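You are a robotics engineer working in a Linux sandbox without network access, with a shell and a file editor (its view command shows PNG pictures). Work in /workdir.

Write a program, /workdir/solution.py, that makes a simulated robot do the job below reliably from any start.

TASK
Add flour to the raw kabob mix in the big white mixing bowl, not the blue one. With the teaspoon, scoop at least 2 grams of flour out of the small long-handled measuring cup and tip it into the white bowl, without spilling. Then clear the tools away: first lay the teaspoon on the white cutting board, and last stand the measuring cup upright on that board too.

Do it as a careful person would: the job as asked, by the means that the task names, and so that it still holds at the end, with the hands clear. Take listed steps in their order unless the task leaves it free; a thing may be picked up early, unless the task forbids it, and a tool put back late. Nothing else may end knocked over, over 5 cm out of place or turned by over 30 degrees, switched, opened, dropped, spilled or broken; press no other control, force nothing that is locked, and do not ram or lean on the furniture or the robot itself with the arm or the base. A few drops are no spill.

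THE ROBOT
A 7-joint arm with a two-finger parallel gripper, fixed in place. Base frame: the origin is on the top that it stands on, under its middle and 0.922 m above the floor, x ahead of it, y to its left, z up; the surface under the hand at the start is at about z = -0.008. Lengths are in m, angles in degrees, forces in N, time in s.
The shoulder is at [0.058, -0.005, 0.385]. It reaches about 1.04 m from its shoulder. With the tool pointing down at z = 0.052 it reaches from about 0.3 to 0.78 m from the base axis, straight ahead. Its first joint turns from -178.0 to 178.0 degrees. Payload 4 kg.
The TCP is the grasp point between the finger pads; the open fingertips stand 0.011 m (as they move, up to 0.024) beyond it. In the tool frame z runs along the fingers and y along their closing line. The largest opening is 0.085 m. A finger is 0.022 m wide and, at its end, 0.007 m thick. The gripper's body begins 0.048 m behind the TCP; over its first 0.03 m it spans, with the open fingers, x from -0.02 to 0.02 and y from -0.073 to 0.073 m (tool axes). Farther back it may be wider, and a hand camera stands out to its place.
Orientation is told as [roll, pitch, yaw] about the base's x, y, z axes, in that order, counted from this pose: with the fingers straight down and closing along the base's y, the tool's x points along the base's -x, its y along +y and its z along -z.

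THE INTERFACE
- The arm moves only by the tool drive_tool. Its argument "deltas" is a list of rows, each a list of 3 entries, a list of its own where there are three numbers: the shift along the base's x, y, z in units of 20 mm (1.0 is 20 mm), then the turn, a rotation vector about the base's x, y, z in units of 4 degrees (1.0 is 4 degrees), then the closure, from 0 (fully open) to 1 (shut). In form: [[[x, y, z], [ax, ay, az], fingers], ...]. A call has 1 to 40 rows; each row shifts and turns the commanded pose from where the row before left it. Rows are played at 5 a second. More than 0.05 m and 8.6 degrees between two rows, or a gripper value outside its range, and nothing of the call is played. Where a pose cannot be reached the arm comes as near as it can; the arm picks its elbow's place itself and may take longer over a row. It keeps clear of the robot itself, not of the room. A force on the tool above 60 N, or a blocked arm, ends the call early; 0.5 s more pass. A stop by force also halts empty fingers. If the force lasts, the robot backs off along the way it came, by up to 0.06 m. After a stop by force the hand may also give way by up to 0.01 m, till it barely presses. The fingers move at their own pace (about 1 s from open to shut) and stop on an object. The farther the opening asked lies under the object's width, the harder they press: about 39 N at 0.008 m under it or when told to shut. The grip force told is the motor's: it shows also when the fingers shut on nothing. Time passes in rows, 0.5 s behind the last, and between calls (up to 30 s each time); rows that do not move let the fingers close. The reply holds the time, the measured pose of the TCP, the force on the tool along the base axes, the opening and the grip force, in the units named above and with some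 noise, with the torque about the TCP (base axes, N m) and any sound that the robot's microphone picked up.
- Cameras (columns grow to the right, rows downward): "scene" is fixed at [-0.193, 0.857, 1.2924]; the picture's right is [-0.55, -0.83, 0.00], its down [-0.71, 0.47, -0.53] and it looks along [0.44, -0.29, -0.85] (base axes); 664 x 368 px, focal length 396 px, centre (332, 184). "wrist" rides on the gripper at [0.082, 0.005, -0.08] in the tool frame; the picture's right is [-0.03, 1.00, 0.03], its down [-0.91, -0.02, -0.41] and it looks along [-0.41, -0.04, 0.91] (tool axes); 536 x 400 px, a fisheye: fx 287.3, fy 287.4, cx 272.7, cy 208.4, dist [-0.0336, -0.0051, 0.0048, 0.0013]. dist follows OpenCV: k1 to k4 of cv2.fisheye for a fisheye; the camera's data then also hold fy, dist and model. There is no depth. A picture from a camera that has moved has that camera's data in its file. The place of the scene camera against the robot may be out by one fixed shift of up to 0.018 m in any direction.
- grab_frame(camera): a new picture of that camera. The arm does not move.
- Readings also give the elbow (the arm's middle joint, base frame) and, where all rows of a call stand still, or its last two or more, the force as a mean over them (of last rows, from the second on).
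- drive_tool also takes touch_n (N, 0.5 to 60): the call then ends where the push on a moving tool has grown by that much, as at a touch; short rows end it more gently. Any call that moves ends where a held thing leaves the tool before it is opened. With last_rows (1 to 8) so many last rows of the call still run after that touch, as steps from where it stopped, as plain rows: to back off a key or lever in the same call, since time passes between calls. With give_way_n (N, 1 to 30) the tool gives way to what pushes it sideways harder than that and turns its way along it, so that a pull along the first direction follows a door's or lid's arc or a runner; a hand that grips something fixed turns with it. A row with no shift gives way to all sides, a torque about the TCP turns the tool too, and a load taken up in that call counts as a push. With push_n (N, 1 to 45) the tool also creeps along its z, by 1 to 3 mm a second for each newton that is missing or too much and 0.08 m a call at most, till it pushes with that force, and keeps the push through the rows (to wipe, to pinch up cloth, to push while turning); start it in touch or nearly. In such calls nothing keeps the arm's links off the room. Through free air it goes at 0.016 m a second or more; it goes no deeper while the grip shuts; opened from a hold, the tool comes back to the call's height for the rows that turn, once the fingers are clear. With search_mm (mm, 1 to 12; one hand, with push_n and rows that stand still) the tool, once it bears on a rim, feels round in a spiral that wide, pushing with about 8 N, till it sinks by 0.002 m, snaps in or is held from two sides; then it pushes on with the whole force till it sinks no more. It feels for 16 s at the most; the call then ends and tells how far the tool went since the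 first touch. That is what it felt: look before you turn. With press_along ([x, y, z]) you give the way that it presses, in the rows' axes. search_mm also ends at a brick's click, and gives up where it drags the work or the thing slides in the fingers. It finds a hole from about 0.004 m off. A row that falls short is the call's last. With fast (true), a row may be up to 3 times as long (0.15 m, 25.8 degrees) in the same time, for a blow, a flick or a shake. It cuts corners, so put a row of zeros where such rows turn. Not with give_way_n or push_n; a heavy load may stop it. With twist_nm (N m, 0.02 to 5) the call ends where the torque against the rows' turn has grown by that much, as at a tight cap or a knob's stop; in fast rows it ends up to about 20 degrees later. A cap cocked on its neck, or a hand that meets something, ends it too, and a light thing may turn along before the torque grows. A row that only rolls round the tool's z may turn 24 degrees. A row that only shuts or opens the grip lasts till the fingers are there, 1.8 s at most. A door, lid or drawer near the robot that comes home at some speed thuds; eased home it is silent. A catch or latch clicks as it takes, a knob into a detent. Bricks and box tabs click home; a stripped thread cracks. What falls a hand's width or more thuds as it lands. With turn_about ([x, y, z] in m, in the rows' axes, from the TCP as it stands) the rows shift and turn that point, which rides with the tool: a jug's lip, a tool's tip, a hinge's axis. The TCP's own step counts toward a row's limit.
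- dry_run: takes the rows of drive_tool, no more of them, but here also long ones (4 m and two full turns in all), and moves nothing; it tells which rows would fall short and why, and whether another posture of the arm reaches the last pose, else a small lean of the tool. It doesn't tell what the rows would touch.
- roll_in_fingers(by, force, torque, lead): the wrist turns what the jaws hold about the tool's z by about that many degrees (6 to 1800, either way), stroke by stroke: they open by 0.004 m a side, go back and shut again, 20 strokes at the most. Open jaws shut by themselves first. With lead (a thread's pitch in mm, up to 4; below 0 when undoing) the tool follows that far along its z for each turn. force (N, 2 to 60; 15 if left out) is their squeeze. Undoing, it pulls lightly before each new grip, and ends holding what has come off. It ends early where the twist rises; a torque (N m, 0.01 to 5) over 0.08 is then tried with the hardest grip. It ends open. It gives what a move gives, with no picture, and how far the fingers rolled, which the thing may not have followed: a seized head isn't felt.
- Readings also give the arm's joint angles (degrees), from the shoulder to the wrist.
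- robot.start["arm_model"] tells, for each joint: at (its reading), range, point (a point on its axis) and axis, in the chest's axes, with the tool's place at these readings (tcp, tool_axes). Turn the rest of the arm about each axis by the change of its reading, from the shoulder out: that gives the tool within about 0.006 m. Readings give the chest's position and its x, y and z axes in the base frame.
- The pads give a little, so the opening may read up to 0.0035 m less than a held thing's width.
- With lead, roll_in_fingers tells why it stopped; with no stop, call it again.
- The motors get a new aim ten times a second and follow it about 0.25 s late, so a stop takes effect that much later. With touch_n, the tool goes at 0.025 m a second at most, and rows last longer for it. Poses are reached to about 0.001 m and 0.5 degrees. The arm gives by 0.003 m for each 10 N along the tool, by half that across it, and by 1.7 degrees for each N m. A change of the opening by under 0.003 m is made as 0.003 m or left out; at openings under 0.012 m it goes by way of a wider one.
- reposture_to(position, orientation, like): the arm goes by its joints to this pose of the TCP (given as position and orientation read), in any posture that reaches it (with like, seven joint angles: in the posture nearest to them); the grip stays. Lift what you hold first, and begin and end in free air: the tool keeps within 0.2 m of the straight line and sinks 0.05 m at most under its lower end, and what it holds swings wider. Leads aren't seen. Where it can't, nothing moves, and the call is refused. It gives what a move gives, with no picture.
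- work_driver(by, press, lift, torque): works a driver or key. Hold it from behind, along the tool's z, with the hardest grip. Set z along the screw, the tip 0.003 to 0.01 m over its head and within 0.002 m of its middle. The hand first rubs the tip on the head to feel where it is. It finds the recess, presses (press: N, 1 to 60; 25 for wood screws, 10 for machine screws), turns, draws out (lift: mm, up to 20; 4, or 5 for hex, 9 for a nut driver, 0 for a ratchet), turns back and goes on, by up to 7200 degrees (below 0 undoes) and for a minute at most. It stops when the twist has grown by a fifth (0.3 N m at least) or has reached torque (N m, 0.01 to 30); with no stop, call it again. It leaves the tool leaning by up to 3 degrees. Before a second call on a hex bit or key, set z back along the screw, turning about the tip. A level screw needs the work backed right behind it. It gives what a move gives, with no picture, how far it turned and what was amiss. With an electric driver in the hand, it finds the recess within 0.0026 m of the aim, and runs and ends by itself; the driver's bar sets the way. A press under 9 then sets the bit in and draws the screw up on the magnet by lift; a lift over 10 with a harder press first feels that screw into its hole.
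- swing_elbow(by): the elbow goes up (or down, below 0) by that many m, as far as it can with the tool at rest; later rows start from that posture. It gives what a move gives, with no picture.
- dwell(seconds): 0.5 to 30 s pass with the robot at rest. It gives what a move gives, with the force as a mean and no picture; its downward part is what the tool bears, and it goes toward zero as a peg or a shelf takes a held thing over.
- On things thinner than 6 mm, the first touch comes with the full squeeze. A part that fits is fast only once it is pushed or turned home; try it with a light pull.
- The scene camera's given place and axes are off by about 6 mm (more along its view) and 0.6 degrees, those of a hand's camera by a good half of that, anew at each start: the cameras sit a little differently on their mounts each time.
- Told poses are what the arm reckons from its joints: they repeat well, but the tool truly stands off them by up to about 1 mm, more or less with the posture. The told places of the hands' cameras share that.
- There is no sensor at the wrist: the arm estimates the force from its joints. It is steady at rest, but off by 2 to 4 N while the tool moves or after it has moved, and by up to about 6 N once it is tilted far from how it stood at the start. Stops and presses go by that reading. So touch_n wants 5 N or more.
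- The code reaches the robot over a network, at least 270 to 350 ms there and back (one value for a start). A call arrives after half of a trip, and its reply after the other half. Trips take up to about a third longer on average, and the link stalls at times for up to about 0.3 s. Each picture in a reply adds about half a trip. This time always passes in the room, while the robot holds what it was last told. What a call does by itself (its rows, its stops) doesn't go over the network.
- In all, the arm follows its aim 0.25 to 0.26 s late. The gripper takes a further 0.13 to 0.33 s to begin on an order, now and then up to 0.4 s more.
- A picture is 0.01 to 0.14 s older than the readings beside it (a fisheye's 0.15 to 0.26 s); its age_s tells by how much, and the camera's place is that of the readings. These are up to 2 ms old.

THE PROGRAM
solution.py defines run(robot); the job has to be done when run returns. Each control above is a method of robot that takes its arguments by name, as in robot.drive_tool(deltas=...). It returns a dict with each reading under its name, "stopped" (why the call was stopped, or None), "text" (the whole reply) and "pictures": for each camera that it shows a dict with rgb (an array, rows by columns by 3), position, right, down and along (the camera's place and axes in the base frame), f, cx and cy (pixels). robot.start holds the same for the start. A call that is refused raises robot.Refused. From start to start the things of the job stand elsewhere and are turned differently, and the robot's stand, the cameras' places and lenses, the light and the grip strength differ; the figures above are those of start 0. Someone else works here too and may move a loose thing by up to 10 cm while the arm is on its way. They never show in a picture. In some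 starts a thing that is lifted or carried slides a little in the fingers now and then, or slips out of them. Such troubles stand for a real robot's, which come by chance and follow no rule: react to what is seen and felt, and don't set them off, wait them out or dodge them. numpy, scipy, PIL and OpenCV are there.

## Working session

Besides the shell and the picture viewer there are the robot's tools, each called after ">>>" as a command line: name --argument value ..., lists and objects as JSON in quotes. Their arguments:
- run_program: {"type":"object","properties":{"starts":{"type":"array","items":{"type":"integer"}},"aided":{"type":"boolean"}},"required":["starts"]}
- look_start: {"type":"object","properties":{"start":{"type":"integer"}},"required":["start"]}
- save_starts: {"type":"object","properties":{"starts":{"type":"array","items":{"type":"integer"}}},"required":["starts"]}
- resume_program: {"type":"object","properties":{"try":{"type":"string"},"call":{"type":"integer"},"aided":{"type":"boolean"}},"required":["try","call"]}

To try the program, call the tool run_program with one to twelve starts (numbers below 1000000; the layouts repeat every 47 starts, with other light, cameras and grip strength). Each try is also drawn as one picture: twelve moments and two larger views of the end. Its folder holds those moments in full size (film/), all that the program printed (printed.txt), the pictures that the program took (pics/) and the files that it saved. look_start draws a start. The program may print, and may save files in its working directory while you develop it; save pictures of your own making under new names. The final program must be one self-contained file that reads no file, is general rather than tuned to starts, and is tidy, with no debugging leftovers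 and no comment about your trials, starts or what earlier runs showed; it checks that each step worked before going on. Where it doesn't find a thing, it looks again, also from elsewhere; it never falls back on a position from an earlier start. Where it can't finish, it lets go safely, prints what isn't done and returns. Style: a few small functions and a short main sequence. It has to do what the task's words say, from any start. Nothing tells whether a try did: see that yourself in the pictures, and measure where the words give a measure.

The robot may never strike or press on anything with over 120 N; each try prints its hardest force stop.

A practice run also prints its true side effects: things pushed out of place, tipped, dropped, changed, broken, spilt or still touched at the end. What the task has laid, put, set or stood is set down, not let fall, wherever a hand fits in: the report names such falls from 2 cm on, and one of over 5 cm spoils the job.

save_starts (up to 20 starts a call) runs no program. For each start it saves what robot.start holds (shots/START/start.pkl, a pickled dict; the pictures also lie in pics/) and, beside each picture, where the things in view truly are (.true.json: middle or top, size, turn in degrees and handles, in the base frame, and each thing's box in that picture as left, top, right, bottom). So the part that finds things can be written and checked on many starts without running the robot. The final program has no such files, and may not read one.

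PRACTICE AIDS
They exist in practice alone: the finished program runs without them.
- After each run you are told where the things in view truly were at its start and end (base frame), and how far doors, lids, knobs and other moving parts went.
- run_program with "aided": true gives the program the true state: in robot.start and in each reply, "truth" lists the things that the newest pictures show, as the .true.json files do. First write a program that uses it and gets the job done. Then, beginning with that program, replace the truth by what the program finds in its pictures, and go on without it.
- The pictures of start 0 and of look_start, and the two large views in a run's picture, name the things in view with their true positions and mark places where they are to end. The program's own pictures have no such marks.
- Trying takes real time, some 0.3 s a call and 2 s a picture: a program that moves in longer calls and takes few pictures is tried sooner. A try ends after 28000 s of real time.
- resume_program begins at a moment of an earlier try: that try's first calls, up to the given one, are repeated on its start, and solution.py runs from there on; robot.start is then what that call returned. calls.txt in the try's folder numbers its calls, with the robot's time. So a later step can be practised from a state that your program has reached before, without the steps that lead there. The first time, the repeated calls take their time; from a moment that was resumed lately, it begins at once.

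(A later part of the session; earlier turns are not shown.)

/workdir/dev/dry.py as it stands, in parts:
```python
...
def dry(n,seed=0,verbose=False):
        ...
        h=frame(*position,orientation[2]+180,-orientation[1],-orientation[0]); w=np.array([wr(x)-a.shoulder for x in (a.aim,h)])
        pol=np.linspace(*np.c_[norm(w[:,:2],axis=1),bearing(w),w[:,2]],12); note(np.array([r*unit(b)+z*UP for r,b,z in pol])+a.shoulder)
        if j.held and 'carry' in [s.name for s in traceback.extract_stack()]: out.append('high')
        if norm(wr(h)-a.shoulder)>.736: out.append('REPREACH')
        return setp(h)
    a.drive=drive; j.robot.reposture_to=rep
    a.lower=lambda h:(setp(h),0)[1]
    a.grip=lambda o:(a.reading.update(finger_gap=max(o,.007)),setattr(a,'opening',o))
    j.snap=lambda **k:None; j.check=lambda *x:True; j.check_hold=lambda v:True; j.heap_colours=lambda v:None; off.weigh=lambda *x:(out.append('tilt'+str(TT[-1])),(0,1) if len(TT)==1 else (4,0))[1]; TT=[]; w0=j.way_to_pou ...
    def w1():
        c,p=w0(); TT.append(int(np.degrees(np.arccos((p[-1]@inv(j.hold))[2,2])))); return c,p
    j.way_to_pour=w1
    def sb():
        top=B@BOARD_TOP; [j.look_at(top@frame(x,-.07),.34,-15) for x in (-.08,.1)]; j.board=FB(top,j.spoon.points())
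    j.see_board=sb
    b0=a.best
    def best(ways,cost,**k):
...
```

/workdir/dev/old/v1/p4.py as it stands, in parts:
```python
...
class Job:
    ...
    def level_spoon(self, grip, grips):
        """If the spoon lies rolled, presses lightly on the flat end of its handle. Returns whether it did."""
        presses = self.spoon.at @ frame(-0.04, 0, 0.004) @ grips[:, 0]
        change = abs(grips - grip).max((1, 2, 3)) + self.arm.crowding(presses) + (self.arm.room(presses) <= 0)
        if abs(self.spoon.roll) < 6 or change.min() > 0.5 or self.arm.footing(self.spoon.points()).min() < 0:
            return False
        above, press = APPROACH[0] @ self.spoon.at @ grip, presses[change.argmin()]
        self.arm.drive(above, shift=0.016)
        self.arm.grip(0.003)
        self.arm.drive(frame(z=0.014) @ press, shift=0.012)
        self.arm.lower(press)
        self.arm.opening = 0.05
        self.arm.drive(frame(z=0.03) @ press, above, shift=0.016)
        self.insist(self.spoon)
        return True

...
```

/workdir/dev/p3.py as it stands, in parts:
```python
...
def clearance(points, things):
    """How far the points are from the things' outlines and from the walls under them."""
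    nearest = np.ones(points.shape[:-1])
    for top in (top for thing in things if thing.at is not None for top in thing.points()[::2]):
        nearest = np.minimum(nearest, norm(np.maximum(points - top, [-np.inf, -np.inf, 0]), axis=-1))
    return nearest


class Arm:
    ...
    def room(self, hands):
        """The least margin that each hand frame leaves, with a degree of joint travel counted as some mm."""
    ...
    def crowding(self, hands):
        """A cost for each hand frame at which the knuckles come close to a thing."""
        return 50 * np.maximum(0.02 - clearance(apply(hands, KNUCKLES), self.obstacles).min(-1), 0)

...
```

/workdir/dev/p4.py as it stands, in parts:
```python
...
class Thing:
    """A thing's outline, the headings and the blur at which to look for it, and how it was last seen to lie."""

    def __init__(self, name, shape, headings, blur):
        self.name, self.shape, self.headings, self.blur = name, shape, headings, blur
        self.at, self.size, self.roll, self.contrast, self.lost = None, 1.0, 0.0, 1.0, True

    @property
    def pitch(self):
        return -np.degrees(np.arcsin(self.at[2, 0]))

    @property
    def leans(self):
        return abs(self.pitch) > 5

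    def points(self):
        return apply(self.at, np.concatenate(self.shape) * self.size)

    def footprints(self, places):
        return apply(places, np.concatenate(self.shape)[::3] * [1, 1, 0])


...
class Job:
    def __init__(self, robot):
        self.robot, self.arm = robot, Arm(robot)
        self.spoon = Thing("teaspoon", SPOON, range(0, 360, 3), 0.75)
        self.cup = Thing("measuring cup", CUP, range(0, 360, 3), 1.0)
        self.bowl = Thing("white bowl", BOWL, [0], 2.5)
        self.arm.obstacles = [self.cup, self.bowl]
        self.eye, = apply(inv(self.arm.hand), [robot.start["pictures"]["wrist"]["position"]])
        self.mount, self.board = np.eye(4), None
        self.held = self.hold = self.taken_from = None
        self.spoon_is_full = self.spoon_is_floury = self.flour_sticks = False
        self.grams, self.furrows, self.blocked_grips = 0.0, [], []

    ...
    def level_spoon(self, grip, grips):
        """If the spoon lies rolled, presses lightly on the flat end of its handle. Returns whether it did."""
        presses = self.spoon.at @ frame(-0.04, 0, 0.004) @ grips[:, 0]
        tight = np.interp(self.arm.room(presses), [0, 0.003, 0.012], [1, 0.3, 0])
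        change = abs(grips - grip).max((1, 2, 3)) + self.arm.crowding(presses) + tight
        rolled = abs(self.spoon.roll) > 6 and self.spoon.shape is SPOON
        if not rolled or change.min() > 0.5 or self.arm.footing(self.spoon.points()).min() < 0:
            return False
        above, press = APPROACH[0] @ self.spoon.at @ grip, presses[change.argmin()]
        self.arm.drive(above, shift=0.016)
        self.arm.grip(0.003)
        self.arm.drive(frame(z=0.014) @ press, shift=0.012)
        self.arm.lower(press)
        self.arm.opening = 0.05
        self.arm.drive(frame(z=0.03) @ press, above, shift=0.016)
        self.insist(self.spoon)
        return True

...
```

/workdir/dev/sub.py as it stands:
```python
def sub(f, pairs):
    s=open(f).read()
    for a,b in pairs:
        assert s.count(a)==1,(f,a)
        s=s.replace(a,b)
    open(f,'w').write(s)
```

```bash
cd /workdir/dev; cut -c1-260 ../runs/061_start301/dbg.txt
```

```text
    best scoop room 4 [[25.0, 74.0, 87.0], [-41.0, 73.0, 113.0]]
#0 attempt/add_flour/scoop 251.1 [45 72 -2 32 26 75 87] 0.0072 51.8
    hold [0.26] [-0.1  0.7  2.9] [-0.9 -1.6 -0.4] [0.8 0.8 1.8] -1.3
#1 add_flour/scoop/insist 251.1 [45 72 -2 32 26 75 87] 0.0072 51.8
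    check measuring cup True [0.56] ([-1.8, 1.7, -0.9], 0.0, 0.006) 0
    SHORT [10.3, 82.6, -30.2, 34.8, -7.6, 68.7, 100.4] [-2.7, 4.4, 7.6] time_s: 266.8 | position: [0.6532, 0.3859, 0.0789] | orientation: [0.6, 37.3, -66.6] | force: [-2.7, 4.4, 7.6] | wrist_torque: [-0.91, -0.28, -0.39] | finger_gap: 0.0072 | 
Trouble: the arm fell short
Trouble: the hand has no room
    best scoop room 27 [[28.0, 77.0, 55.0], [-87.0, 29.0, 131.0]]
    SHORT [10.1, 69.6, -31.7, 30.9, -9.0, 83.2, 92.0] [-0.2, 2.2, -1.2] time_s: 271.6 | position: [0.6525, 0.3819, 0.2615] | orientation: [0.4, 38.5, -66.6] | force: [-0.2, 2.2, -1.2] | wrist_torque: [-0.09, -0.09, -0.11] | finger_gap: 0.0072
Trouble: the arm fell short
    best scoop room 27 [[28.0, 77.0, 55.0], [-87.0, 29.0, 131.0]]
    REFUSED reposture_to it found no way there; nothing moved
#2 attempt/add_flour/scoop 282.9 [48 71  1 36 26 77 56] 0.0072 52.1
    hold [0.31] [ 0.7 -0.5  2.9] [ 0.1 -1.6 -0.1] [1.1 0.8 2. ] -2.6
#3 add_flour/scoop/insist 282.9 [48 71  1 36 26 77 56] 0.0072 52.1
    check measuring cup True [0.57] ([-1.5, 2.6, -0.9], -0.7, 0.006) 0
    best way_to_pour room 27 [[-66.0, 33.0, 109.0], [49.0, 62.0, 66.0]]
#4 attempt/add_flour/pour 306.2 [-24  61 -41  81   3  26  63] 0.0072 51.6
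    hold [0.4] [-0.  -1.   3.2] [-0.1 -1.3 -0.8] [-0.3  1.3  1.8] 3.7
    check white bowl True [0.47] ([2.8, -7.1, -0.4], -69.0, -0.02) 0
#5 attempt/add_flour/pour 319.4 [-24  61 -41  82   1  26  64] 0.0072 51.9
    weigh 2.68/0.02
END 322.4 4.9173156253896995
```

```bash
cd /workdir/dev; sed -i "s/(0,1) if len(TT)==1 else (4,0)/(1.3,0)/; s/(out.append('tilt'+str(TT\[-1\])),/(None,/" dry.py; timeout 280 python3 dry.py 'list(range(47))' '[0]' > d0.txt; grep -c . d0.txt; grep FAIL d0.txt | cut -c1-200
python3 - <<'E'
from sub import sub
sub('p3.py',[
('''    for top in (top for thing in things if thing.at is not None for top in thing.points()[::2]):
        nearest = np.minimum(nearest, norm(np.maximum(points - top, [-np.inf, -np.inf, 0]), axis=-1))
''','''    for top, slack in ((top, thing.slack) for thing in things if thing.at is not None for top in thing.points()[::2]):
        nearest = np.minimum(nearest, norm(np.maximum(points - top, [-np.inf, -np.inf, 0]), axis=-1) - slack)
''')])
sub('p4.py',[
('''    """A thing's outline, the headings and the blur at which to look for it, and how it was last seen to lie."""

    def __init__(self, name, shape, headings, blur):
        self.name, self.shape, self.headings, self.blur = name, shape, headings, blur
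''','''    """A thing's outline, how to look for it, how far that may be off, and how it was last seen to lie."""

    def __init__(self, name, shape, headings, blur, slack=0.0):
        self.name, self.shape, self.headings, self.blur, self.slack = name, shape, headings, blur, slack
'''),
("BOWL, [0], 2.5)","BOWL, [0], 2.5, slack=0.01)"),
('''        tight = np.interp(self.arm.room(presses), [0, 0.003, 0.012], [1, 0.3, 0])
        change = abs(grips - grip).max((1, 2, 3)) + self.arm.crowding(presses) + tight
''','''        change = abs(grips - grip).max((1, 2, 3)) + self.arm.crowding(presses) + (self.arm.room(presses) <= 0)
''')])
E
timeout 280 python3 dry.py 'list(range(47))' '[0]' > d1.txt; grep -c . d1.txt; grep FAIL d1.txt | cut -c1-200; for f in d0 d1; do grep -o "scooop:[0-9]*" $f.txt | cut -d: -f2 | sort -n | head -25 | tr '\n' ' '; echo; done
```

```text
47
47
1 2 5 8 8 8 8 8 11 11 12 14 14 14 15 15 15 16 16 16 16 16 16 17 17 
1 1 1 1 1 2 2 4 5 5 6 6 6 7 8 8 9 9 9 9 9 12 14 14 14 
```

```bash
cd /workdir/dev; timeout 570 python3 dry.py 'list(range(47))' '[2,3]' > d2.txt; grep -c . d2.txt; grep FAIL d2.txt | cut -c1-200
```

```text
94
36 2 cupb 0.182 cup r 0.75 [ 0.54 -0.01] takeon:17 FAIL scoop the hand has no room []
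44 2 cupb 0.246 FAIL plan_cup the hand has no room []
25 3 cupb 0.174 cup r 0.74 [0.53 0.01] takeon:17 FAIL scoop the hand has no room []
```

```bash
cd /workdir && wc -l dev/p?.py && awk 'length>120' dev/p?.py && cat dev/mk.sh
```

```text
   61 dev/p1.py
  251 dev/p2.py
  215 dev/p3.py
  584 dev/p4.py
 1111 total
#!/bin/bash
# mk.sh final | dev | override [extra.py]
cd /workdir/dev
cat p1.py p2.py p3.py p4.py > ../solution.py
if [ "$1" != final ]; then cat harness.py >> ../solution.py; echo "OVERRIDE = $([ $1 = override ] && echo True || echo False)" >> ../solution.py; [ -n "$2" ] && cat $2 >> ../solution.py; fi
python3 -c "exec(open('/workdir/solution.py').read())" && wc -l ../solution.py
```

```bash
cd /workdir && cat dev/p1.py dev/p2.py
```

```text
"""Spoons flour from the measuring cup into the white bowl, then puts the teaspoon and the cup on the cutting board.

Lengths are in m and angles in degrees. Frames are 4 x 4 arrays, or arrays of them where many ways are weighed at once.
The hand's x points to its camera and its z to the wrist. The spoon's x points to its tip, the cup's along its handle.
The board's x points to the work space beside it and its y away from the robot.
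"""
from contextlib import suppress
from itertools import product

import cv2
import numpy as np
from numpy.linalg import inv, norm
from scipy import ndimage
from scipy.optimize import least_squares
from scipy.spatial.transform import Rotation


class Trouble(Exception):
    """A step did not work."""


# ---------------------------------------------------------------- geometry

UP = np.array([0.0, 0.0, 1.0])


def wrap(angle):
    return (angle + 180) % 360 - 180


def unit(angle):
    return np.array([np.cos(np.radians(angle)), np.sin(np.radians(angle)), 0.0])


def bearing(vectors):
    return np.degrees(np.arctan2(vectors[..., 1], vectors[..., 0]))


def frame(x=0, y=0, z=0, heading=0, pitch=0, roll=0):
    numbers = np.stack(np.broadcast_arrays(x, y, z, heading, pitch, roll), -1)
    rows = numbers.reshape(-1, 6)
    frames = np.tile(np.eye(4), (len(rows), 1, 1))
    frames[:, :3, :3] = Rotation.from_euler("ZYX", rows[:, 3:], degrees=True).as_matrix()
    frames[:, :3, 3] = rows[:, :3]
    return frames.reshape(*numbers.shape[:-1], 4, 4)


def apply(frames, points):
    return np.asarray(points) @ frames[..., :3, :3].swapaxes(-1, -2) + frames[..., None, :3, 3]


def choices(*ranges):
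    """Every combination of the values, as one column for each range."""
    return np.array(list(product(*ranges)), float).T[..., None]


def grid(base, xs, ys, step):
    x, y = np.meshgrid(np.arange(*xs, step), np.arange(*ys, step))
    return apply(base, np.dstack([x, y, 0 * x]))


# ---------------------------------------------------------------- sight

def both_sides(corners, count):
    """Evenly spaced points along a line of corners (mm) on a thing's right, and along its mirror image."""
    corners = np.array(corners) / 1000
    along = np.r_[0, np.cumsum(norm(np.diff(corners, axis=0), axis=1))]
    side = np.array([np.interp(np.linspace(0, along[-1], count), along, c) for c in corners.T]).T
    return [side, side[::-1] * [1, -1, 1]]


def rim(radius, height, count):
    return both_sides([radius * unit(angle) + height * UP for angle in range(-176, 0, 4)], count)


HEAD = both_sides([[23.8, -3.5, 12], [27, -7.5, 11.5], [32, -11.4, 11], [38, -13.7, 11], [45, -14.4, 11],
                   [53, -13.4, 11], [60, -10.8, 11], [65, -7.6, 11], [68.3, -3.8, 11], [69, -0.5, 11]], 22)
HANDLE = both_sides([[-70, -1, 2], [-68.5, -3, 2], [-65, -4.4, 2], [-50, -4.5, 2], [-30, -3.9, 5.5], [-10, -2.9, 10],
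                     [10, -2.2, 13.5], [20, -2.3, 13]], 28)
SPOON = HEAD + HANDLE
FACE_DOWN = [apply(frame(z=0.015, pitch=3, roll=180), part) for part in SPOON]
CUP = rim(34.5, 43, 24) + both_sides([[40, -8.5, 43], [96, -10.5, 43], [102, -8, 43], [105, -3, 43]], 16)
BOWL = rim(124, 114, 40)


class View:
    """One picture, with its camera's place and the part of it that the hand and its load leave clear."""

    def __init__(self, picture, mount=np.eye(4), hidden=()):
        self.picture, self.rgb, self.edge_maps = picture, np.float32(picture["rgb"]), {}
        self.told = frame(*picture["position"])
        self.told[:3, :3] = np.array([picture[axis] for axis in ("right", "down", "along")]).T
        self.camera, self.fisheye = self.told @ mount, picture.get("model") == "fisheye"
        height, width, _ = self.rgb.shape
        self.clear = np.pad(np.ones((height - 6, width - 6), np.float32), 3)
        if self.fisheye:
            self.clear *= cv2.circle(0 * self.clear, (width // 2, height // 2), width // 2, 1, -1)
        for corners in hidden:
            self.hide(corners)

    def hide(self, corners, margin=0):
        corners = np.concatenate([corners + margin * unit(angle) for angle in range(0, 360, 45)])
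        cv2.fillConvexPoly(self.clear, cv2.convexHull(np.int32(self.project(corners).round())), 0)

    def project(self, points):
        local, lens = apply(inv(self.camera), points), self.picture
        off = np.hypot(local[..., :1], local[..., 1:2]) + 1e-9
        angle = np.minimum(np.arctan2(off, local[..., 2:]), 1.5)
        bent = angle * np.polyval([*lens["dist"][::-1], 1], angle ** 2) if self.fisheye else np.tan(angle)
        focal, centre = [lens["f"], lens.get("fy", lens["f"])], [lens["cx"], lens["cy"]]
        return np.float32(local[..., :2] / off * bent * focal + centre)

    def edges(self, blur):
        """Edge directions as vectors at twice their angle, so that light on dark counts like dark on light."""
        if blur not in self.edge_maps:
            shade = cv2.GaussianBlur(np.log(self.rgb + 15), (0, 0), blur)
            edges = ((cv2.Scharr(shade, -1, 1, 0) + 1j * cv2.Scharr(shade, -1, 0, 1)) ** 2).sum(-1)
            edges /= abs(edges) + 2 * np.median(abs(edges)) + 1e-9
            edges = np.dstack([edges.real, edges.imag])
            self.edge_maps[blur] = cv2.GaussianBlur(edges, (0, 0), blur) - cv2.GaussianBlur(edges, (0, 0), 12 * blur)
        return self.edge_maps[blur]

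    def colours(self, points):
        """The colours at a grid of points, and which of the points are in sight."""
        pixels = self.project(points)
        return sample(self.rgb, pixels), sample(self.clear, pixels) > 0.5


def sample(image, pixels):
    return cv2.remap(image, pixels, None, cv2.INTER_LINEAR)


def support(views, points, directions, blur):
    """How well the views show edges through the points along the directions, and which points any of them sees."""
    total = count = 0
    for view in views:
        pixels = view.project(points)
        way = (view.project(points + 0.002 * directions) - pixels) @ [1, 1j]
        seen = sample(view.clear, pixels)
        total = total - seen * (sample(view.edges(blur), pixels) @ [1, 1j] * np.exp(-2j * np.angle(way))).real
        count = count + seen
    return total / np.maximum(count, min(len(views), 2.5)), count > 0


def verdict(parts):
    """One score from those of an outline's parts: the weakest counts as much as all together."""
    return (np.min(parts, 0) + np.mean(parts, 0)) / 2


def search(views, shape, zone, headings, blur):
    """Frames for an outline in a level zone (frame, x range, y range), the likeliest first."""
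    (base, *ranges), points, step, layer = zone, np.concatenate(shape), 0.002 * blur, 0.004
    heights = points[0, 2] + np.round((points[:, 2] - points[0, 2]) / layer) * layer
    slopes = np.concatenate([bearing(np.gradient(part, axis=0)) for part in shape])
    pad = int(norm(points[:, :2], axis=1).max() / step) + 2
    wide = grid(base, *np.add(ranges, [-pad * step, pad * step]), step)
    fields = {z: [np.float32(support(views, wide + z * UP, base[:3, :3] @ unit(angle), blur)[0]) for angle in (0, 45)]
              for z in set(heights)}
    places, scores = wide[pad:-pad, pad:-pad], []
    rows, columns, _ = places.shape
    for heading in headings:
        cells = np.round(apply(frame(heading=heading), points) / step).astype(int) + pad
        votes = (sum(float(share) * field[j:j + rows, i:i + columns]
                     for share, field in zip(unit(2 * (slope + heading)), fields[z]))
                 for (i, j, _), z, slope in zip(cells, heights, slopes))
        scores.append(verdict([sum(next(votes) for _ in part) / len(part) for part in shape]))
    best, turn = np.max(scores, 0), bearing(base[:, 0]) + np.array(headings)[np.argmax(scores, 0)]
    peaks = best == ndimage.maximum_filter(best, int(0.02 / step))
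    return frame(*places[peaks].T, turn[peaks])[np.argsort(-best[peaks])]


def match(views, shape, frames, blur, sizes=1.0):
    """How well the views show the outline at each of the frames."""
    parts = []
    for part in shape:
        ahead = np.gradient(part, axis=0)
        ahead = apply(frames, ahead / norm(ahead, axis=1, keepdims=True)) - frames[:, None, :3, 3]
        votes, seen = support(views, apply(frames, part * sizes), ahead, blur)
        parts.append(votes.sum(1) / np.maximum(seen.sum(1), 0.4 * len(part)))
    return verdict(parts)


def fit(views, shape, start, size, spread, blur):
    """Shifts, turns and scales an outline (seven spreads, in its axes) onto edges. Returns score, frame and size."""
    random, free = np.random.default_rng(0), np.sign(spread)
    trials = random.normal(size=(1500, 7))
    for step in 0.4 * 0.75 ** np.arange(10):
        *numbers, growth = (trials * spread).T
        frames, sizes = start @ frame(*numbers), size + growth
        scores = match(views, shape, frames, blur, sizes[:, None, None])
        elite = np.argsort(0.004 * trials ** 2 @ free - scores)[:20]
        first, second, third = trials[random.choice(elite, (3, 300))]
        trials = np.r_[trials[elite], first + 0.4 * (second - third) + step * random.normal(size=first.shape)]
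    return scores[elite[0]], frames[elite[0]], sizes[elite[0]]


def fits_on_rim(views, cup, heading, size):
    """Fits the handle of a spoon that leans on the cup's rim, with its tip in the cup or its end on the counter."""
    turn, side, pitch = choices(range(-24, 25, 2), np.arange(-0.018, 0.019, 0.002), (-26, -21, 22, 27, 32, 37, 42))
    along = np.where(pitch > 0, 0.07, -0.07) - 0.034 / np.sin(np.radians(pitch))
    frames = frame(*cup[:3, 3], heading + turn) @ frame(-0.034, side, 0.043, 0, pitch) @ frame(-along, 0, -0.011)
    starts = frames[np.argsort(-match(views, HANDLE, frames[:, 0], 1))[:8], 0]
    return [fit(views, HANDLE, at, size, [0.008, 0.002, 0.002, 2, 3, 0, 0], 0.75) for at in starts]


def is_blue(views, points):
    red, _, blue = sum(rgb[seen].sum(0) for rgb, seen in (view.colours(points[None]) for view in views))
    return blue > 1.25 * red


def find_board(views, zone, headings):
    """The frame of the pale rectangle that carries green and red vegetables, or None."""
    step = 0.006
    points = grid(*zone, step)
    colours, seen = map(np.array, zip(*(view.colours(points) for view in views)))
    rgb = np.float32((colours * seen[..., None]).sum(0) / np.maximum(seen.sum(0), 1)[..., None])
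    red, green, blue = np.moveaxis(rgb + 10, -1, 0)
    greens = np.float32((green > 1.1 * red) & (green > 1.8 * blue))
    reds = np.float32((red > 2.6 * green) & (red > 130))
    pale = np.maximum(np.clip((rgb.min(-1) - 50) / 50, 0, 1), np.maximum(greens, reds))
    food = np.minimum(cv2.blur(greens, (41, 41)) / 0.05, 1) * np.minimum(cv2.blur(reds, (61, 61)) / 0.005, 1)
    best, board = 0.15, None
    for heading in headings:
        local = abs(grid(frame(heading=-heading), (-0.3, 0.301), (-0.3, 0.301), step))
        beyond = (local[..., :2] - [0.206, 0.165]).max(-1)
        inner, outer = (beyond < 0) & (beyond > -0.05), (beyond > 0) & (beyond < 0.04)
        score = cv2.filter2D(pale, -1, inner / inner.sum() - outer / outer.sum()) * food
        if score.max() > best:
            best, board = score.max(), frame(*points.reshape(-1, 3)[score.argmax()], bearing(zone[0][:, 0]) + heading)
    if board is not None and inv(board)[1, 3] > 0:
        board = board @ frame(heading=180)
    return board


def calibrate(views, points):
    """How the hand's camera sits on its mount, and the counter's height, from its grain at a grid of points."""
    sift, found, pairs = cv2.SIFT_create(2500, contrastThreshold=0.01), [], []
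    for view in views:
        rgb, seen = view.colours(points)
        keys, marks = sift.detectAndCompute(np.uint8(rgb.mean(-1)), np.uint8(seen))
        if len(keys) < 20:
            continue
        places = points[0, 0] + np.array([key.pt for key in keys]) @ (points[[0, 1], [1, 0]] - points[0, 0])
        for other, other_places, other_marks in found:
            matches = cv2.BFMatcher(crossCheck=True).match(marks, other_marks)
            both = np.array([(places[m.queryIdx], other_places[m.trainIdx]) for m in matches])
            both = both[norm(both[:, 0] - both[:, 1], axis=1) < 0.025]
            pairs.append([(v, apply(inv(v.told), both[:, i])) for i, v in enumerate((view, other))])
        found.append((view, places, marks))
    if sum(len(pair[0][1]) for pair in pairs) < 50:
        raise Trouble("too little of the counter is seen")

    def land(view, rays, guess):
        camera = view.told @ frame(*guess[:3] / 1000, *guess[3:6] / 10)
        rays = rays @ camera[:3, :3].T
        return 1000 * (camera[:2, 3] + rays[:, :2] * (guess[6] / 1000 - camera[2, 3]) / rays[:, 2:])

    def misfit(guess):
        apart = [(land(*a, guess) - land(*b, guess)).ravel() for a, b in pairs]
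        return np.concatenate(apart + [guess[:6] / 100] * 2000)

    guess = np.zeros(7)
    for tolerance in (4, 0.5):
        guess = least_squares(misfit, guess, loss="cauchy", f_scale=tolerance).x
    return frame(*guess[:3] / 1000, *guess[3:6] / 10), guess[6] / 1000


def plain(view, points):
    """Which points of a 2 mm grid the view shows, and which of them look pale and smooth."""
    rgb, seen = view.colours(points)
    seen = ndimage.binary_erosion(seen, iterations=3, border_value=1)
    shade = cv2.GaussianBlur(np.log(rgb + 15), (0, 0), 0.8)
    rough = cv2.morphologyEx(shade, cv2.MORPH_GRADIENT, np.ones((3, 3))).max(-1)
    return seen, seen & (rough < 0.2) & (shade[..., 2] > np.percentile(shade[..., 2], 90) - 0.9)


class Board:
    """The bare part of the cutting board's top, as the views show it."""
    STEP, HALF = 0.002, np.array([0.26, 0.2])

    def __init__(self, top, views):
        self.top, self.points = top, grid(top, *zip(-self.HALF, self.HALF), self.STEP)
        seen, smooth = map(np.array, zip(*(plain(view, self.points) for view in views)))
        patches, count = ndimage.label(ndimage.binary_opening(seen.any(0) & (smooth == seen).all(0), iterations=5))
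        if not count:
            raise Trouble("no bare board is to be seen")
        self.bare = patches == np.bincount(patches[patches > 0]).argmax()
        self.open = self.bare.copy()
        self.open[:np.argmax(self.bare.sum(1) > 0.1 / self.STEP) + 8] = True

    def depth(self, area, points):
        """How far the points lie inside an area: the bare one, or the open one, which goes on past the front edge."""
        inside = (ndimage.distance_transform_edt(area) - ndimage.distance_transform_edt(~area)) * self.STEP
        cells = (apply(inv(self.top), points)[..., :2] + self.HALF) / self.STEP
        return ndimage.map_coordinates(inside.T, np.moveaxis(cells, -1, 0), order=1, mode="nearest")

    def is_unchanged(self, view):
        seen, smooth = plain(view, self.points)
        return (seen & ~smooth & self.bare).sum() < 0.3 * max((seen & self.bare).sum(), 1000)


def weigh(before, after):
    """Grams of flour that have left the spoon's bowl between two pictures of it (0.5 mm a pixel), and that stay."""
    red, green, blue = np.moveaxis(np.array([before, after]) + 5, -1, 0)
    pale = (green > 0.65 * red) & (blue > 0.45 * red)
    white = np.percentile(green[0] * pale[0], 93)
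    changed = cv2.GaussianBlur(abs(before - after).mean(-1), (0, 0), 4) > 0.12 * white
    heap, rest = pale & (green > 0.7 * white)
    areas = np.array([ndimage.binary_opening(part, iterations=4).sum() / 4 for part in (heap & changed, rest)])
    return 3.4 * (areas / 640) ** 1.5
```

```bash
cd /workdir && cat dev/p3.py
```

```text
# ---------------------------------------------------------------- motion

OPEN = 0.085
# Balls (x, y, z, radius) that enclose the hand and its camera.
HAND = np.array([[0, 0, 0.02, 0.025], [0, 0.04, 0.06, 0.03], [0, -0.04, 0.06, 0.03], [0, 0, 0.11, 0.045],
                 [0.08, 0, 0.09, 0.03], [0.02, 0, 0.17, 0.07], [0, 0, 0.24, 0.05], [0, 0, 0.31, 0.06]])
# Points on the knuckles of nearly shut fingers.
KNUCKLES = list(product((-0.011, 0.011), (-0.036, -0.02, 0.02, 0.036), [0.032]))


def strides(way):
    """The shifts and the turns from each frame of a way to the next."""
    turns = Rotation.from_matrix(way[1:, :3, :3] @ way[:-1, :3, :3].swapaxes(1, 2)).as_rotvec(degrees=True)
    return np.diff(way[:, :3, 3], axis=0), turns


def clearance(points, things):
    """How far the points are from the things' outlines and from the walls under them."""
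    nearest = np.ones(points.shape[:-1])
    for top, slack in ((top, thing.slack) for thing in things if thing.at is not None for top in thing.points()[::2]):
        nearest = np.minimum(nearest, norm(np.maximum(points - top, [-np.inf, -np.inf, 0]), axis=-1) - slack)
    return nearest


class Arm:
    """Moves the hand within the arm's limits, clear of the furniture and of the things that stand about."""

    def __init__(self, robot):
        model = robot.start["arm_model"]
        joints = np.array([*model["point"][1::2], model["tcp"]])
        self.links = norm(np.diff(joints, axis=0), axis=1)
        self.shoulder = joints[0] + robot.start["chest position"]
        self.robot, self.reading, self.opening = robot, robot.start, OPEN
        self.aim, self.counter, self.obstacles = self.hand, None, []

    @property
    def hand(self):
        roll, pitch, yaw = self.reading["orientation"]
        return frame(*self.reading["position"], yaw + 180, -pitch, -roll)

    @property
    def gap(self):
        return self.reading["finger_gap"]

    @property
    def is_empty(self):
        return self.gap < 0.0012

    @property
    def height(self):
        return self.aim[2, 3] - self.counter[2, 3]

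    @property
    def cruise(self):
        """The height at which the hand, and its load when it is shut, pass over all that stands on the counter."""
        return 0.21 if self.opening else 0.27

    @property
    def cramped(self):
        """Whether the elbow can reach the cupboards."""
        return self.counter is not None and apply(inv(self.counter), [self.shoulder])[0, 1] + self.links[0] > 0

    def outward(self, places):
        return bearing(places[..., :3, 3] - self.shoulder)

    def distance(self, places):
        return norm(places[..., :2, 3] - self.shoulder[:2], axis=-1)

    def polar(self, hands, by_wrist=True):
        """Radius, swing and height of the wrist (or fingers) from the shoulder; the hand's twist, pitch and roll."""
        place = hands[..., :3, 3] + hands[..., :3, 2] * self.links[2] * by_wrist - self.shoulder
        twist = wrap(bearing(hands[..., 0]) - bearing(place))
        pitch, roll = -np.degrees(np.arcsin(hands[..., 2, 0])), bearing(hands[..., 2, 2:0:-1])
        return norm(place[..., :2], axis=-1), bearing(place), place[..., 2], twist, pitch, roll

    def between(self, first, last, count, by_wrist=True):
        """The way from one hand frame to another that leads the wrist (or the fingers) round the shoulder."""
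        ends = zip(self.polar(first, by_wrist), self.polar(last, by_wrist))
        radius, swing, height, *angles = (np.linspace(*pair, count + 1, axis=-1) for pair in ends)
        return frame(*self.shoulder, swing) @ frame(radius, 0, height, *angles) @ frame(z=-self.links[2] * by_wrist)

    def posture(self, hands):
        """The seven joint angles with the elbow up."""
        (upper, fore, _), (radius, swing, height, *_) = self.links, self.polar(hands)
        elbow = np.arccos(np.clip((radius ** 2 + height ** 2 - upper ** 2 - fore ** 2) / (2 * upper * fore), -1, 1))
        lift = np.degrees(np.arctan2(radius, height) - np.arctan2(fore * np.sin(elbow), upper + fore * np.cos(elbow)))
        rest = inv(frame(heading=swing, pitch=lift + np.degrees(elbow))) @ hands @ frame(pitch=180)
        roll = wrap(2 * bearing(rest[..., 2])) / 2
        rest = frame(heading=-roll) @ rest
        bend, twist = bearing(rest[..., [2, 0], 2]), bearing(rest[..., 1, [1, 0]])
        return np.array([swing, lift, 0 * swing, np.degrees(elbow), -roll, bend, -twist])

    def strain(self, ways):
        """By how many degrees each way (a row of hand frames) straightens or twists the wrist too far."""
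        *_, bend, twist = self.posture(ways)
        return np.maximum(10 - bend.min(-1), 0) + np.maximum(abs(twist).max(-1) - 150, 0)

    def footing(self, points):
        """How far the points lie behind the counter's front edge, which turns a corner beside the board."""
        along, back, _ = np.moveaxis(apply(inv(self.counter), points), -1, 0)
        return np.maximum(along - 0.34, back + 0.16)

    def room(self, hands):
        """The least margin that each hand frame leaves, with a degree of joint travel counted as some mm."""
        radius, swing, height, twist, _, _ = self.polar(hands)
        span, (_, lift, *_, bend, _) = np.hypot(radius, height), self.posture(hands)
        margins = [self.links[:2].sum() - 0.004 - span, span - 0.26,
                   (93 - abs(swing)) * 0.003, (114 - abs(bend)) * 0.003, (160 - abs(twist)) * 0.001]
        balls = apply(hands, HAND[:, :3])
        elbow = apply(frame(*self.shoulder, swing, lift), [self.links[0] * UP])
        balls = np.concatenate([balls, (balls[..., -1:, :] + elbow) / 2, elbow], -2)
        along, back, up = np.moveaxis(apply(inv(self.counter), balls), -1, 0)
        cupboards, sill = np.interp(up, [0.3, 0.44], [0.25, 0.11]) - back, 0.85 - along
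        gaps = np.min([up, cupboards, sill, clearance(balls, self.obstacles)], 0) - [*HAND[:, 3], 0.06, 0.07]
        return np.min(margins + [gaps.min(-1)], 0)

    def crowding(self, hands):
        """A cost for each hand frame at which the knuckles come close to a thing."""
        return 50 * np.maximum(0.02 - clearance(apply(hands, KNUCKLES), self.obstacles).min(-1), 0)

    def best(self, ways, cost, per_strain=0.0003):
        """The index of the way that is cheap, has room and strains the wrist little."""
        room = self.room(ways).min(1) if len(ways) else np.zeros(1)
        if room.max() <= 0:
            raise Trouble("the hand has no room")
        cost = np.ravel(cost) - np.minimum(room, 0.025) + per_strain * self.strain(ways)
        return np.argmin(np.where(room > 0, cost, np.inf))

    def drive(self, *hands, shift=0.03, turn=6, **touch):
        """Goes through the hand frames in strides of that size. Returns whether a touch that was asked for ended it."""
        way = [self.aim]
        for hand in hands:
            whole = 10 * norm(strides(self.between(way[-1], hand, 10)), axis=-1).max(1)
            way += list(self.between(way[-1], hand, int(max(whole / [shift, turn])) + 1)[1:])
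        count = 5 if self.cramped and not touch else 40
        for first in range(0, len(way) - 1, count):
            if self.cramped and abs(self.reading["joint angles"][2]) > 12:
                with suppress(self.robot.Refused):
                    self.reading = self.robot.swing_elbow(by=0.2)
            part = np.array(way[first:first + count + 1])
            rows = [[(move / 0.02).tolist(), (swivel / 4).tolist(), 1 - self.opening / OPEN]
                    for move, swivel in zip(*strides(part))]
            self.reading, self.aim = self.robot.drive_tool(deltas=rows, **touch), part[-1]
            stopped = self.reading["stopped"]
            if stopped or norm(self.hand[:3, 3] - self.aim[:3, 3]) > 0.006 or abs(self.hand - self.aim).max() > 0.06:
                self.aim = self.hand
                if touch and stopped and "force" in stopped:
                    return True
                raise Trouble(stopped or "the arm fell short")
        return False

    def aloft(self, hand):
        """The hand frame lifted to the cruising height, and drawn in as far as reach and cupboards need."""
        inward, = choices(np.arange(0, 0.25, 0.01))
        share, (x, y, _) = np.linspace(0.25, 1, 4), -unit(self.outward(hand))
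        up = max(self.counter[2, 3] + self.cruise - hand[2, 3], 0)
        ways = frame(inward * x * share, inward * y * share, up * share) @ hand
        return ways[np.argmax(np.minimum(self.room(ways), 0.015).sum(1) - 0.05 * inward[:, 0]), -1]

    def rise(self):
        if self.height < self.cruise - 0.02:
            self.drive(self.aloft(self.aim))

    def reposture(self, hand):
        """Goes by the joints to the hand frame, with the elbow up. Returns whether the robot found a way."""
        _, swing, _, twist, pitch, roll = map(float, self.polar(hand))
        try:
            self.reading = self.robot.reposture_to(position=hand[:3, 3].tolist(), like=self.posture(hand).tolist(),
                                                   orientation=[-roll, -pitch, wrap(swing + twist + 180)])
        except self.robot.Refused:
            return False
        self.aim = self.hand if self.reading["stopped"] else hand
        if self.reading["stopped"]:
            raise Trouble(self.reading["stopped"])
        return True

    def travel(self, hand):
        """Goes up, across at once or else in stages, and down to the hand frame."""
        self.rise()
        above = self.aloft(hand)
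        if not self.reposture(above):
            for stage in self.between(self.aim, above, 4)[1:]:
                if not self.reposture(stage):
                    self.drive(stage)
        if not np.allclose(above, hand):
            self.drive(hand)

    def creep(self, *hands):
        """Goes slowly through hand frames where it is to touch nothing."""
        if self.drive(*hands, shift=0.005, touch_n=8):
            raise Trouble("the hand met something")

    def lower(self, hand):
        """Goes down till it feels the surface. Returns how far over the hand frame that was."""
        for _ in range(3):
            if not self.drive(frame(z=-0.012) @ hand, shift=0.002, touch_n=7):
                raise Trouble("no surface was felt")
            if self.hand[2, 3] < hand[2, 3] + 0.004:
                break
        return self.hand[2, 3] - hand[2, 3]

    def grip(self, opening):
        self.opening = min(opening, OPEN)
        self.reading = self.robot.drive_tool(deltas=[[[0, 0, 0], [0, 0, 0], 1 - self.opening / OPEN]] * 2)

    def outline(self):
        """Corner points of the fingertips, of the links behind them and of the palm."""
        half = self.gap / 2
        tip = [(half, -0.025), (half + 0.01, -0.025), (half, 0.03), (half + 0.016, 0.03)]
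        links = [(half + 0.004, 0.018), (half + 0.028, 0.018), (0.008, 0.075), (0.078, 0.06), (0.078, 0.09)]
        palm = list(product((0, 0.04), (0.06, 0.09)))
        return [apply(self.hand, [[x, side * y, z] for x in (-width, width) for y, z in corners])
                for side in (1, -1) for width, corners in ((0.013, tip), (0.02, links), (0.03, palm))]
```

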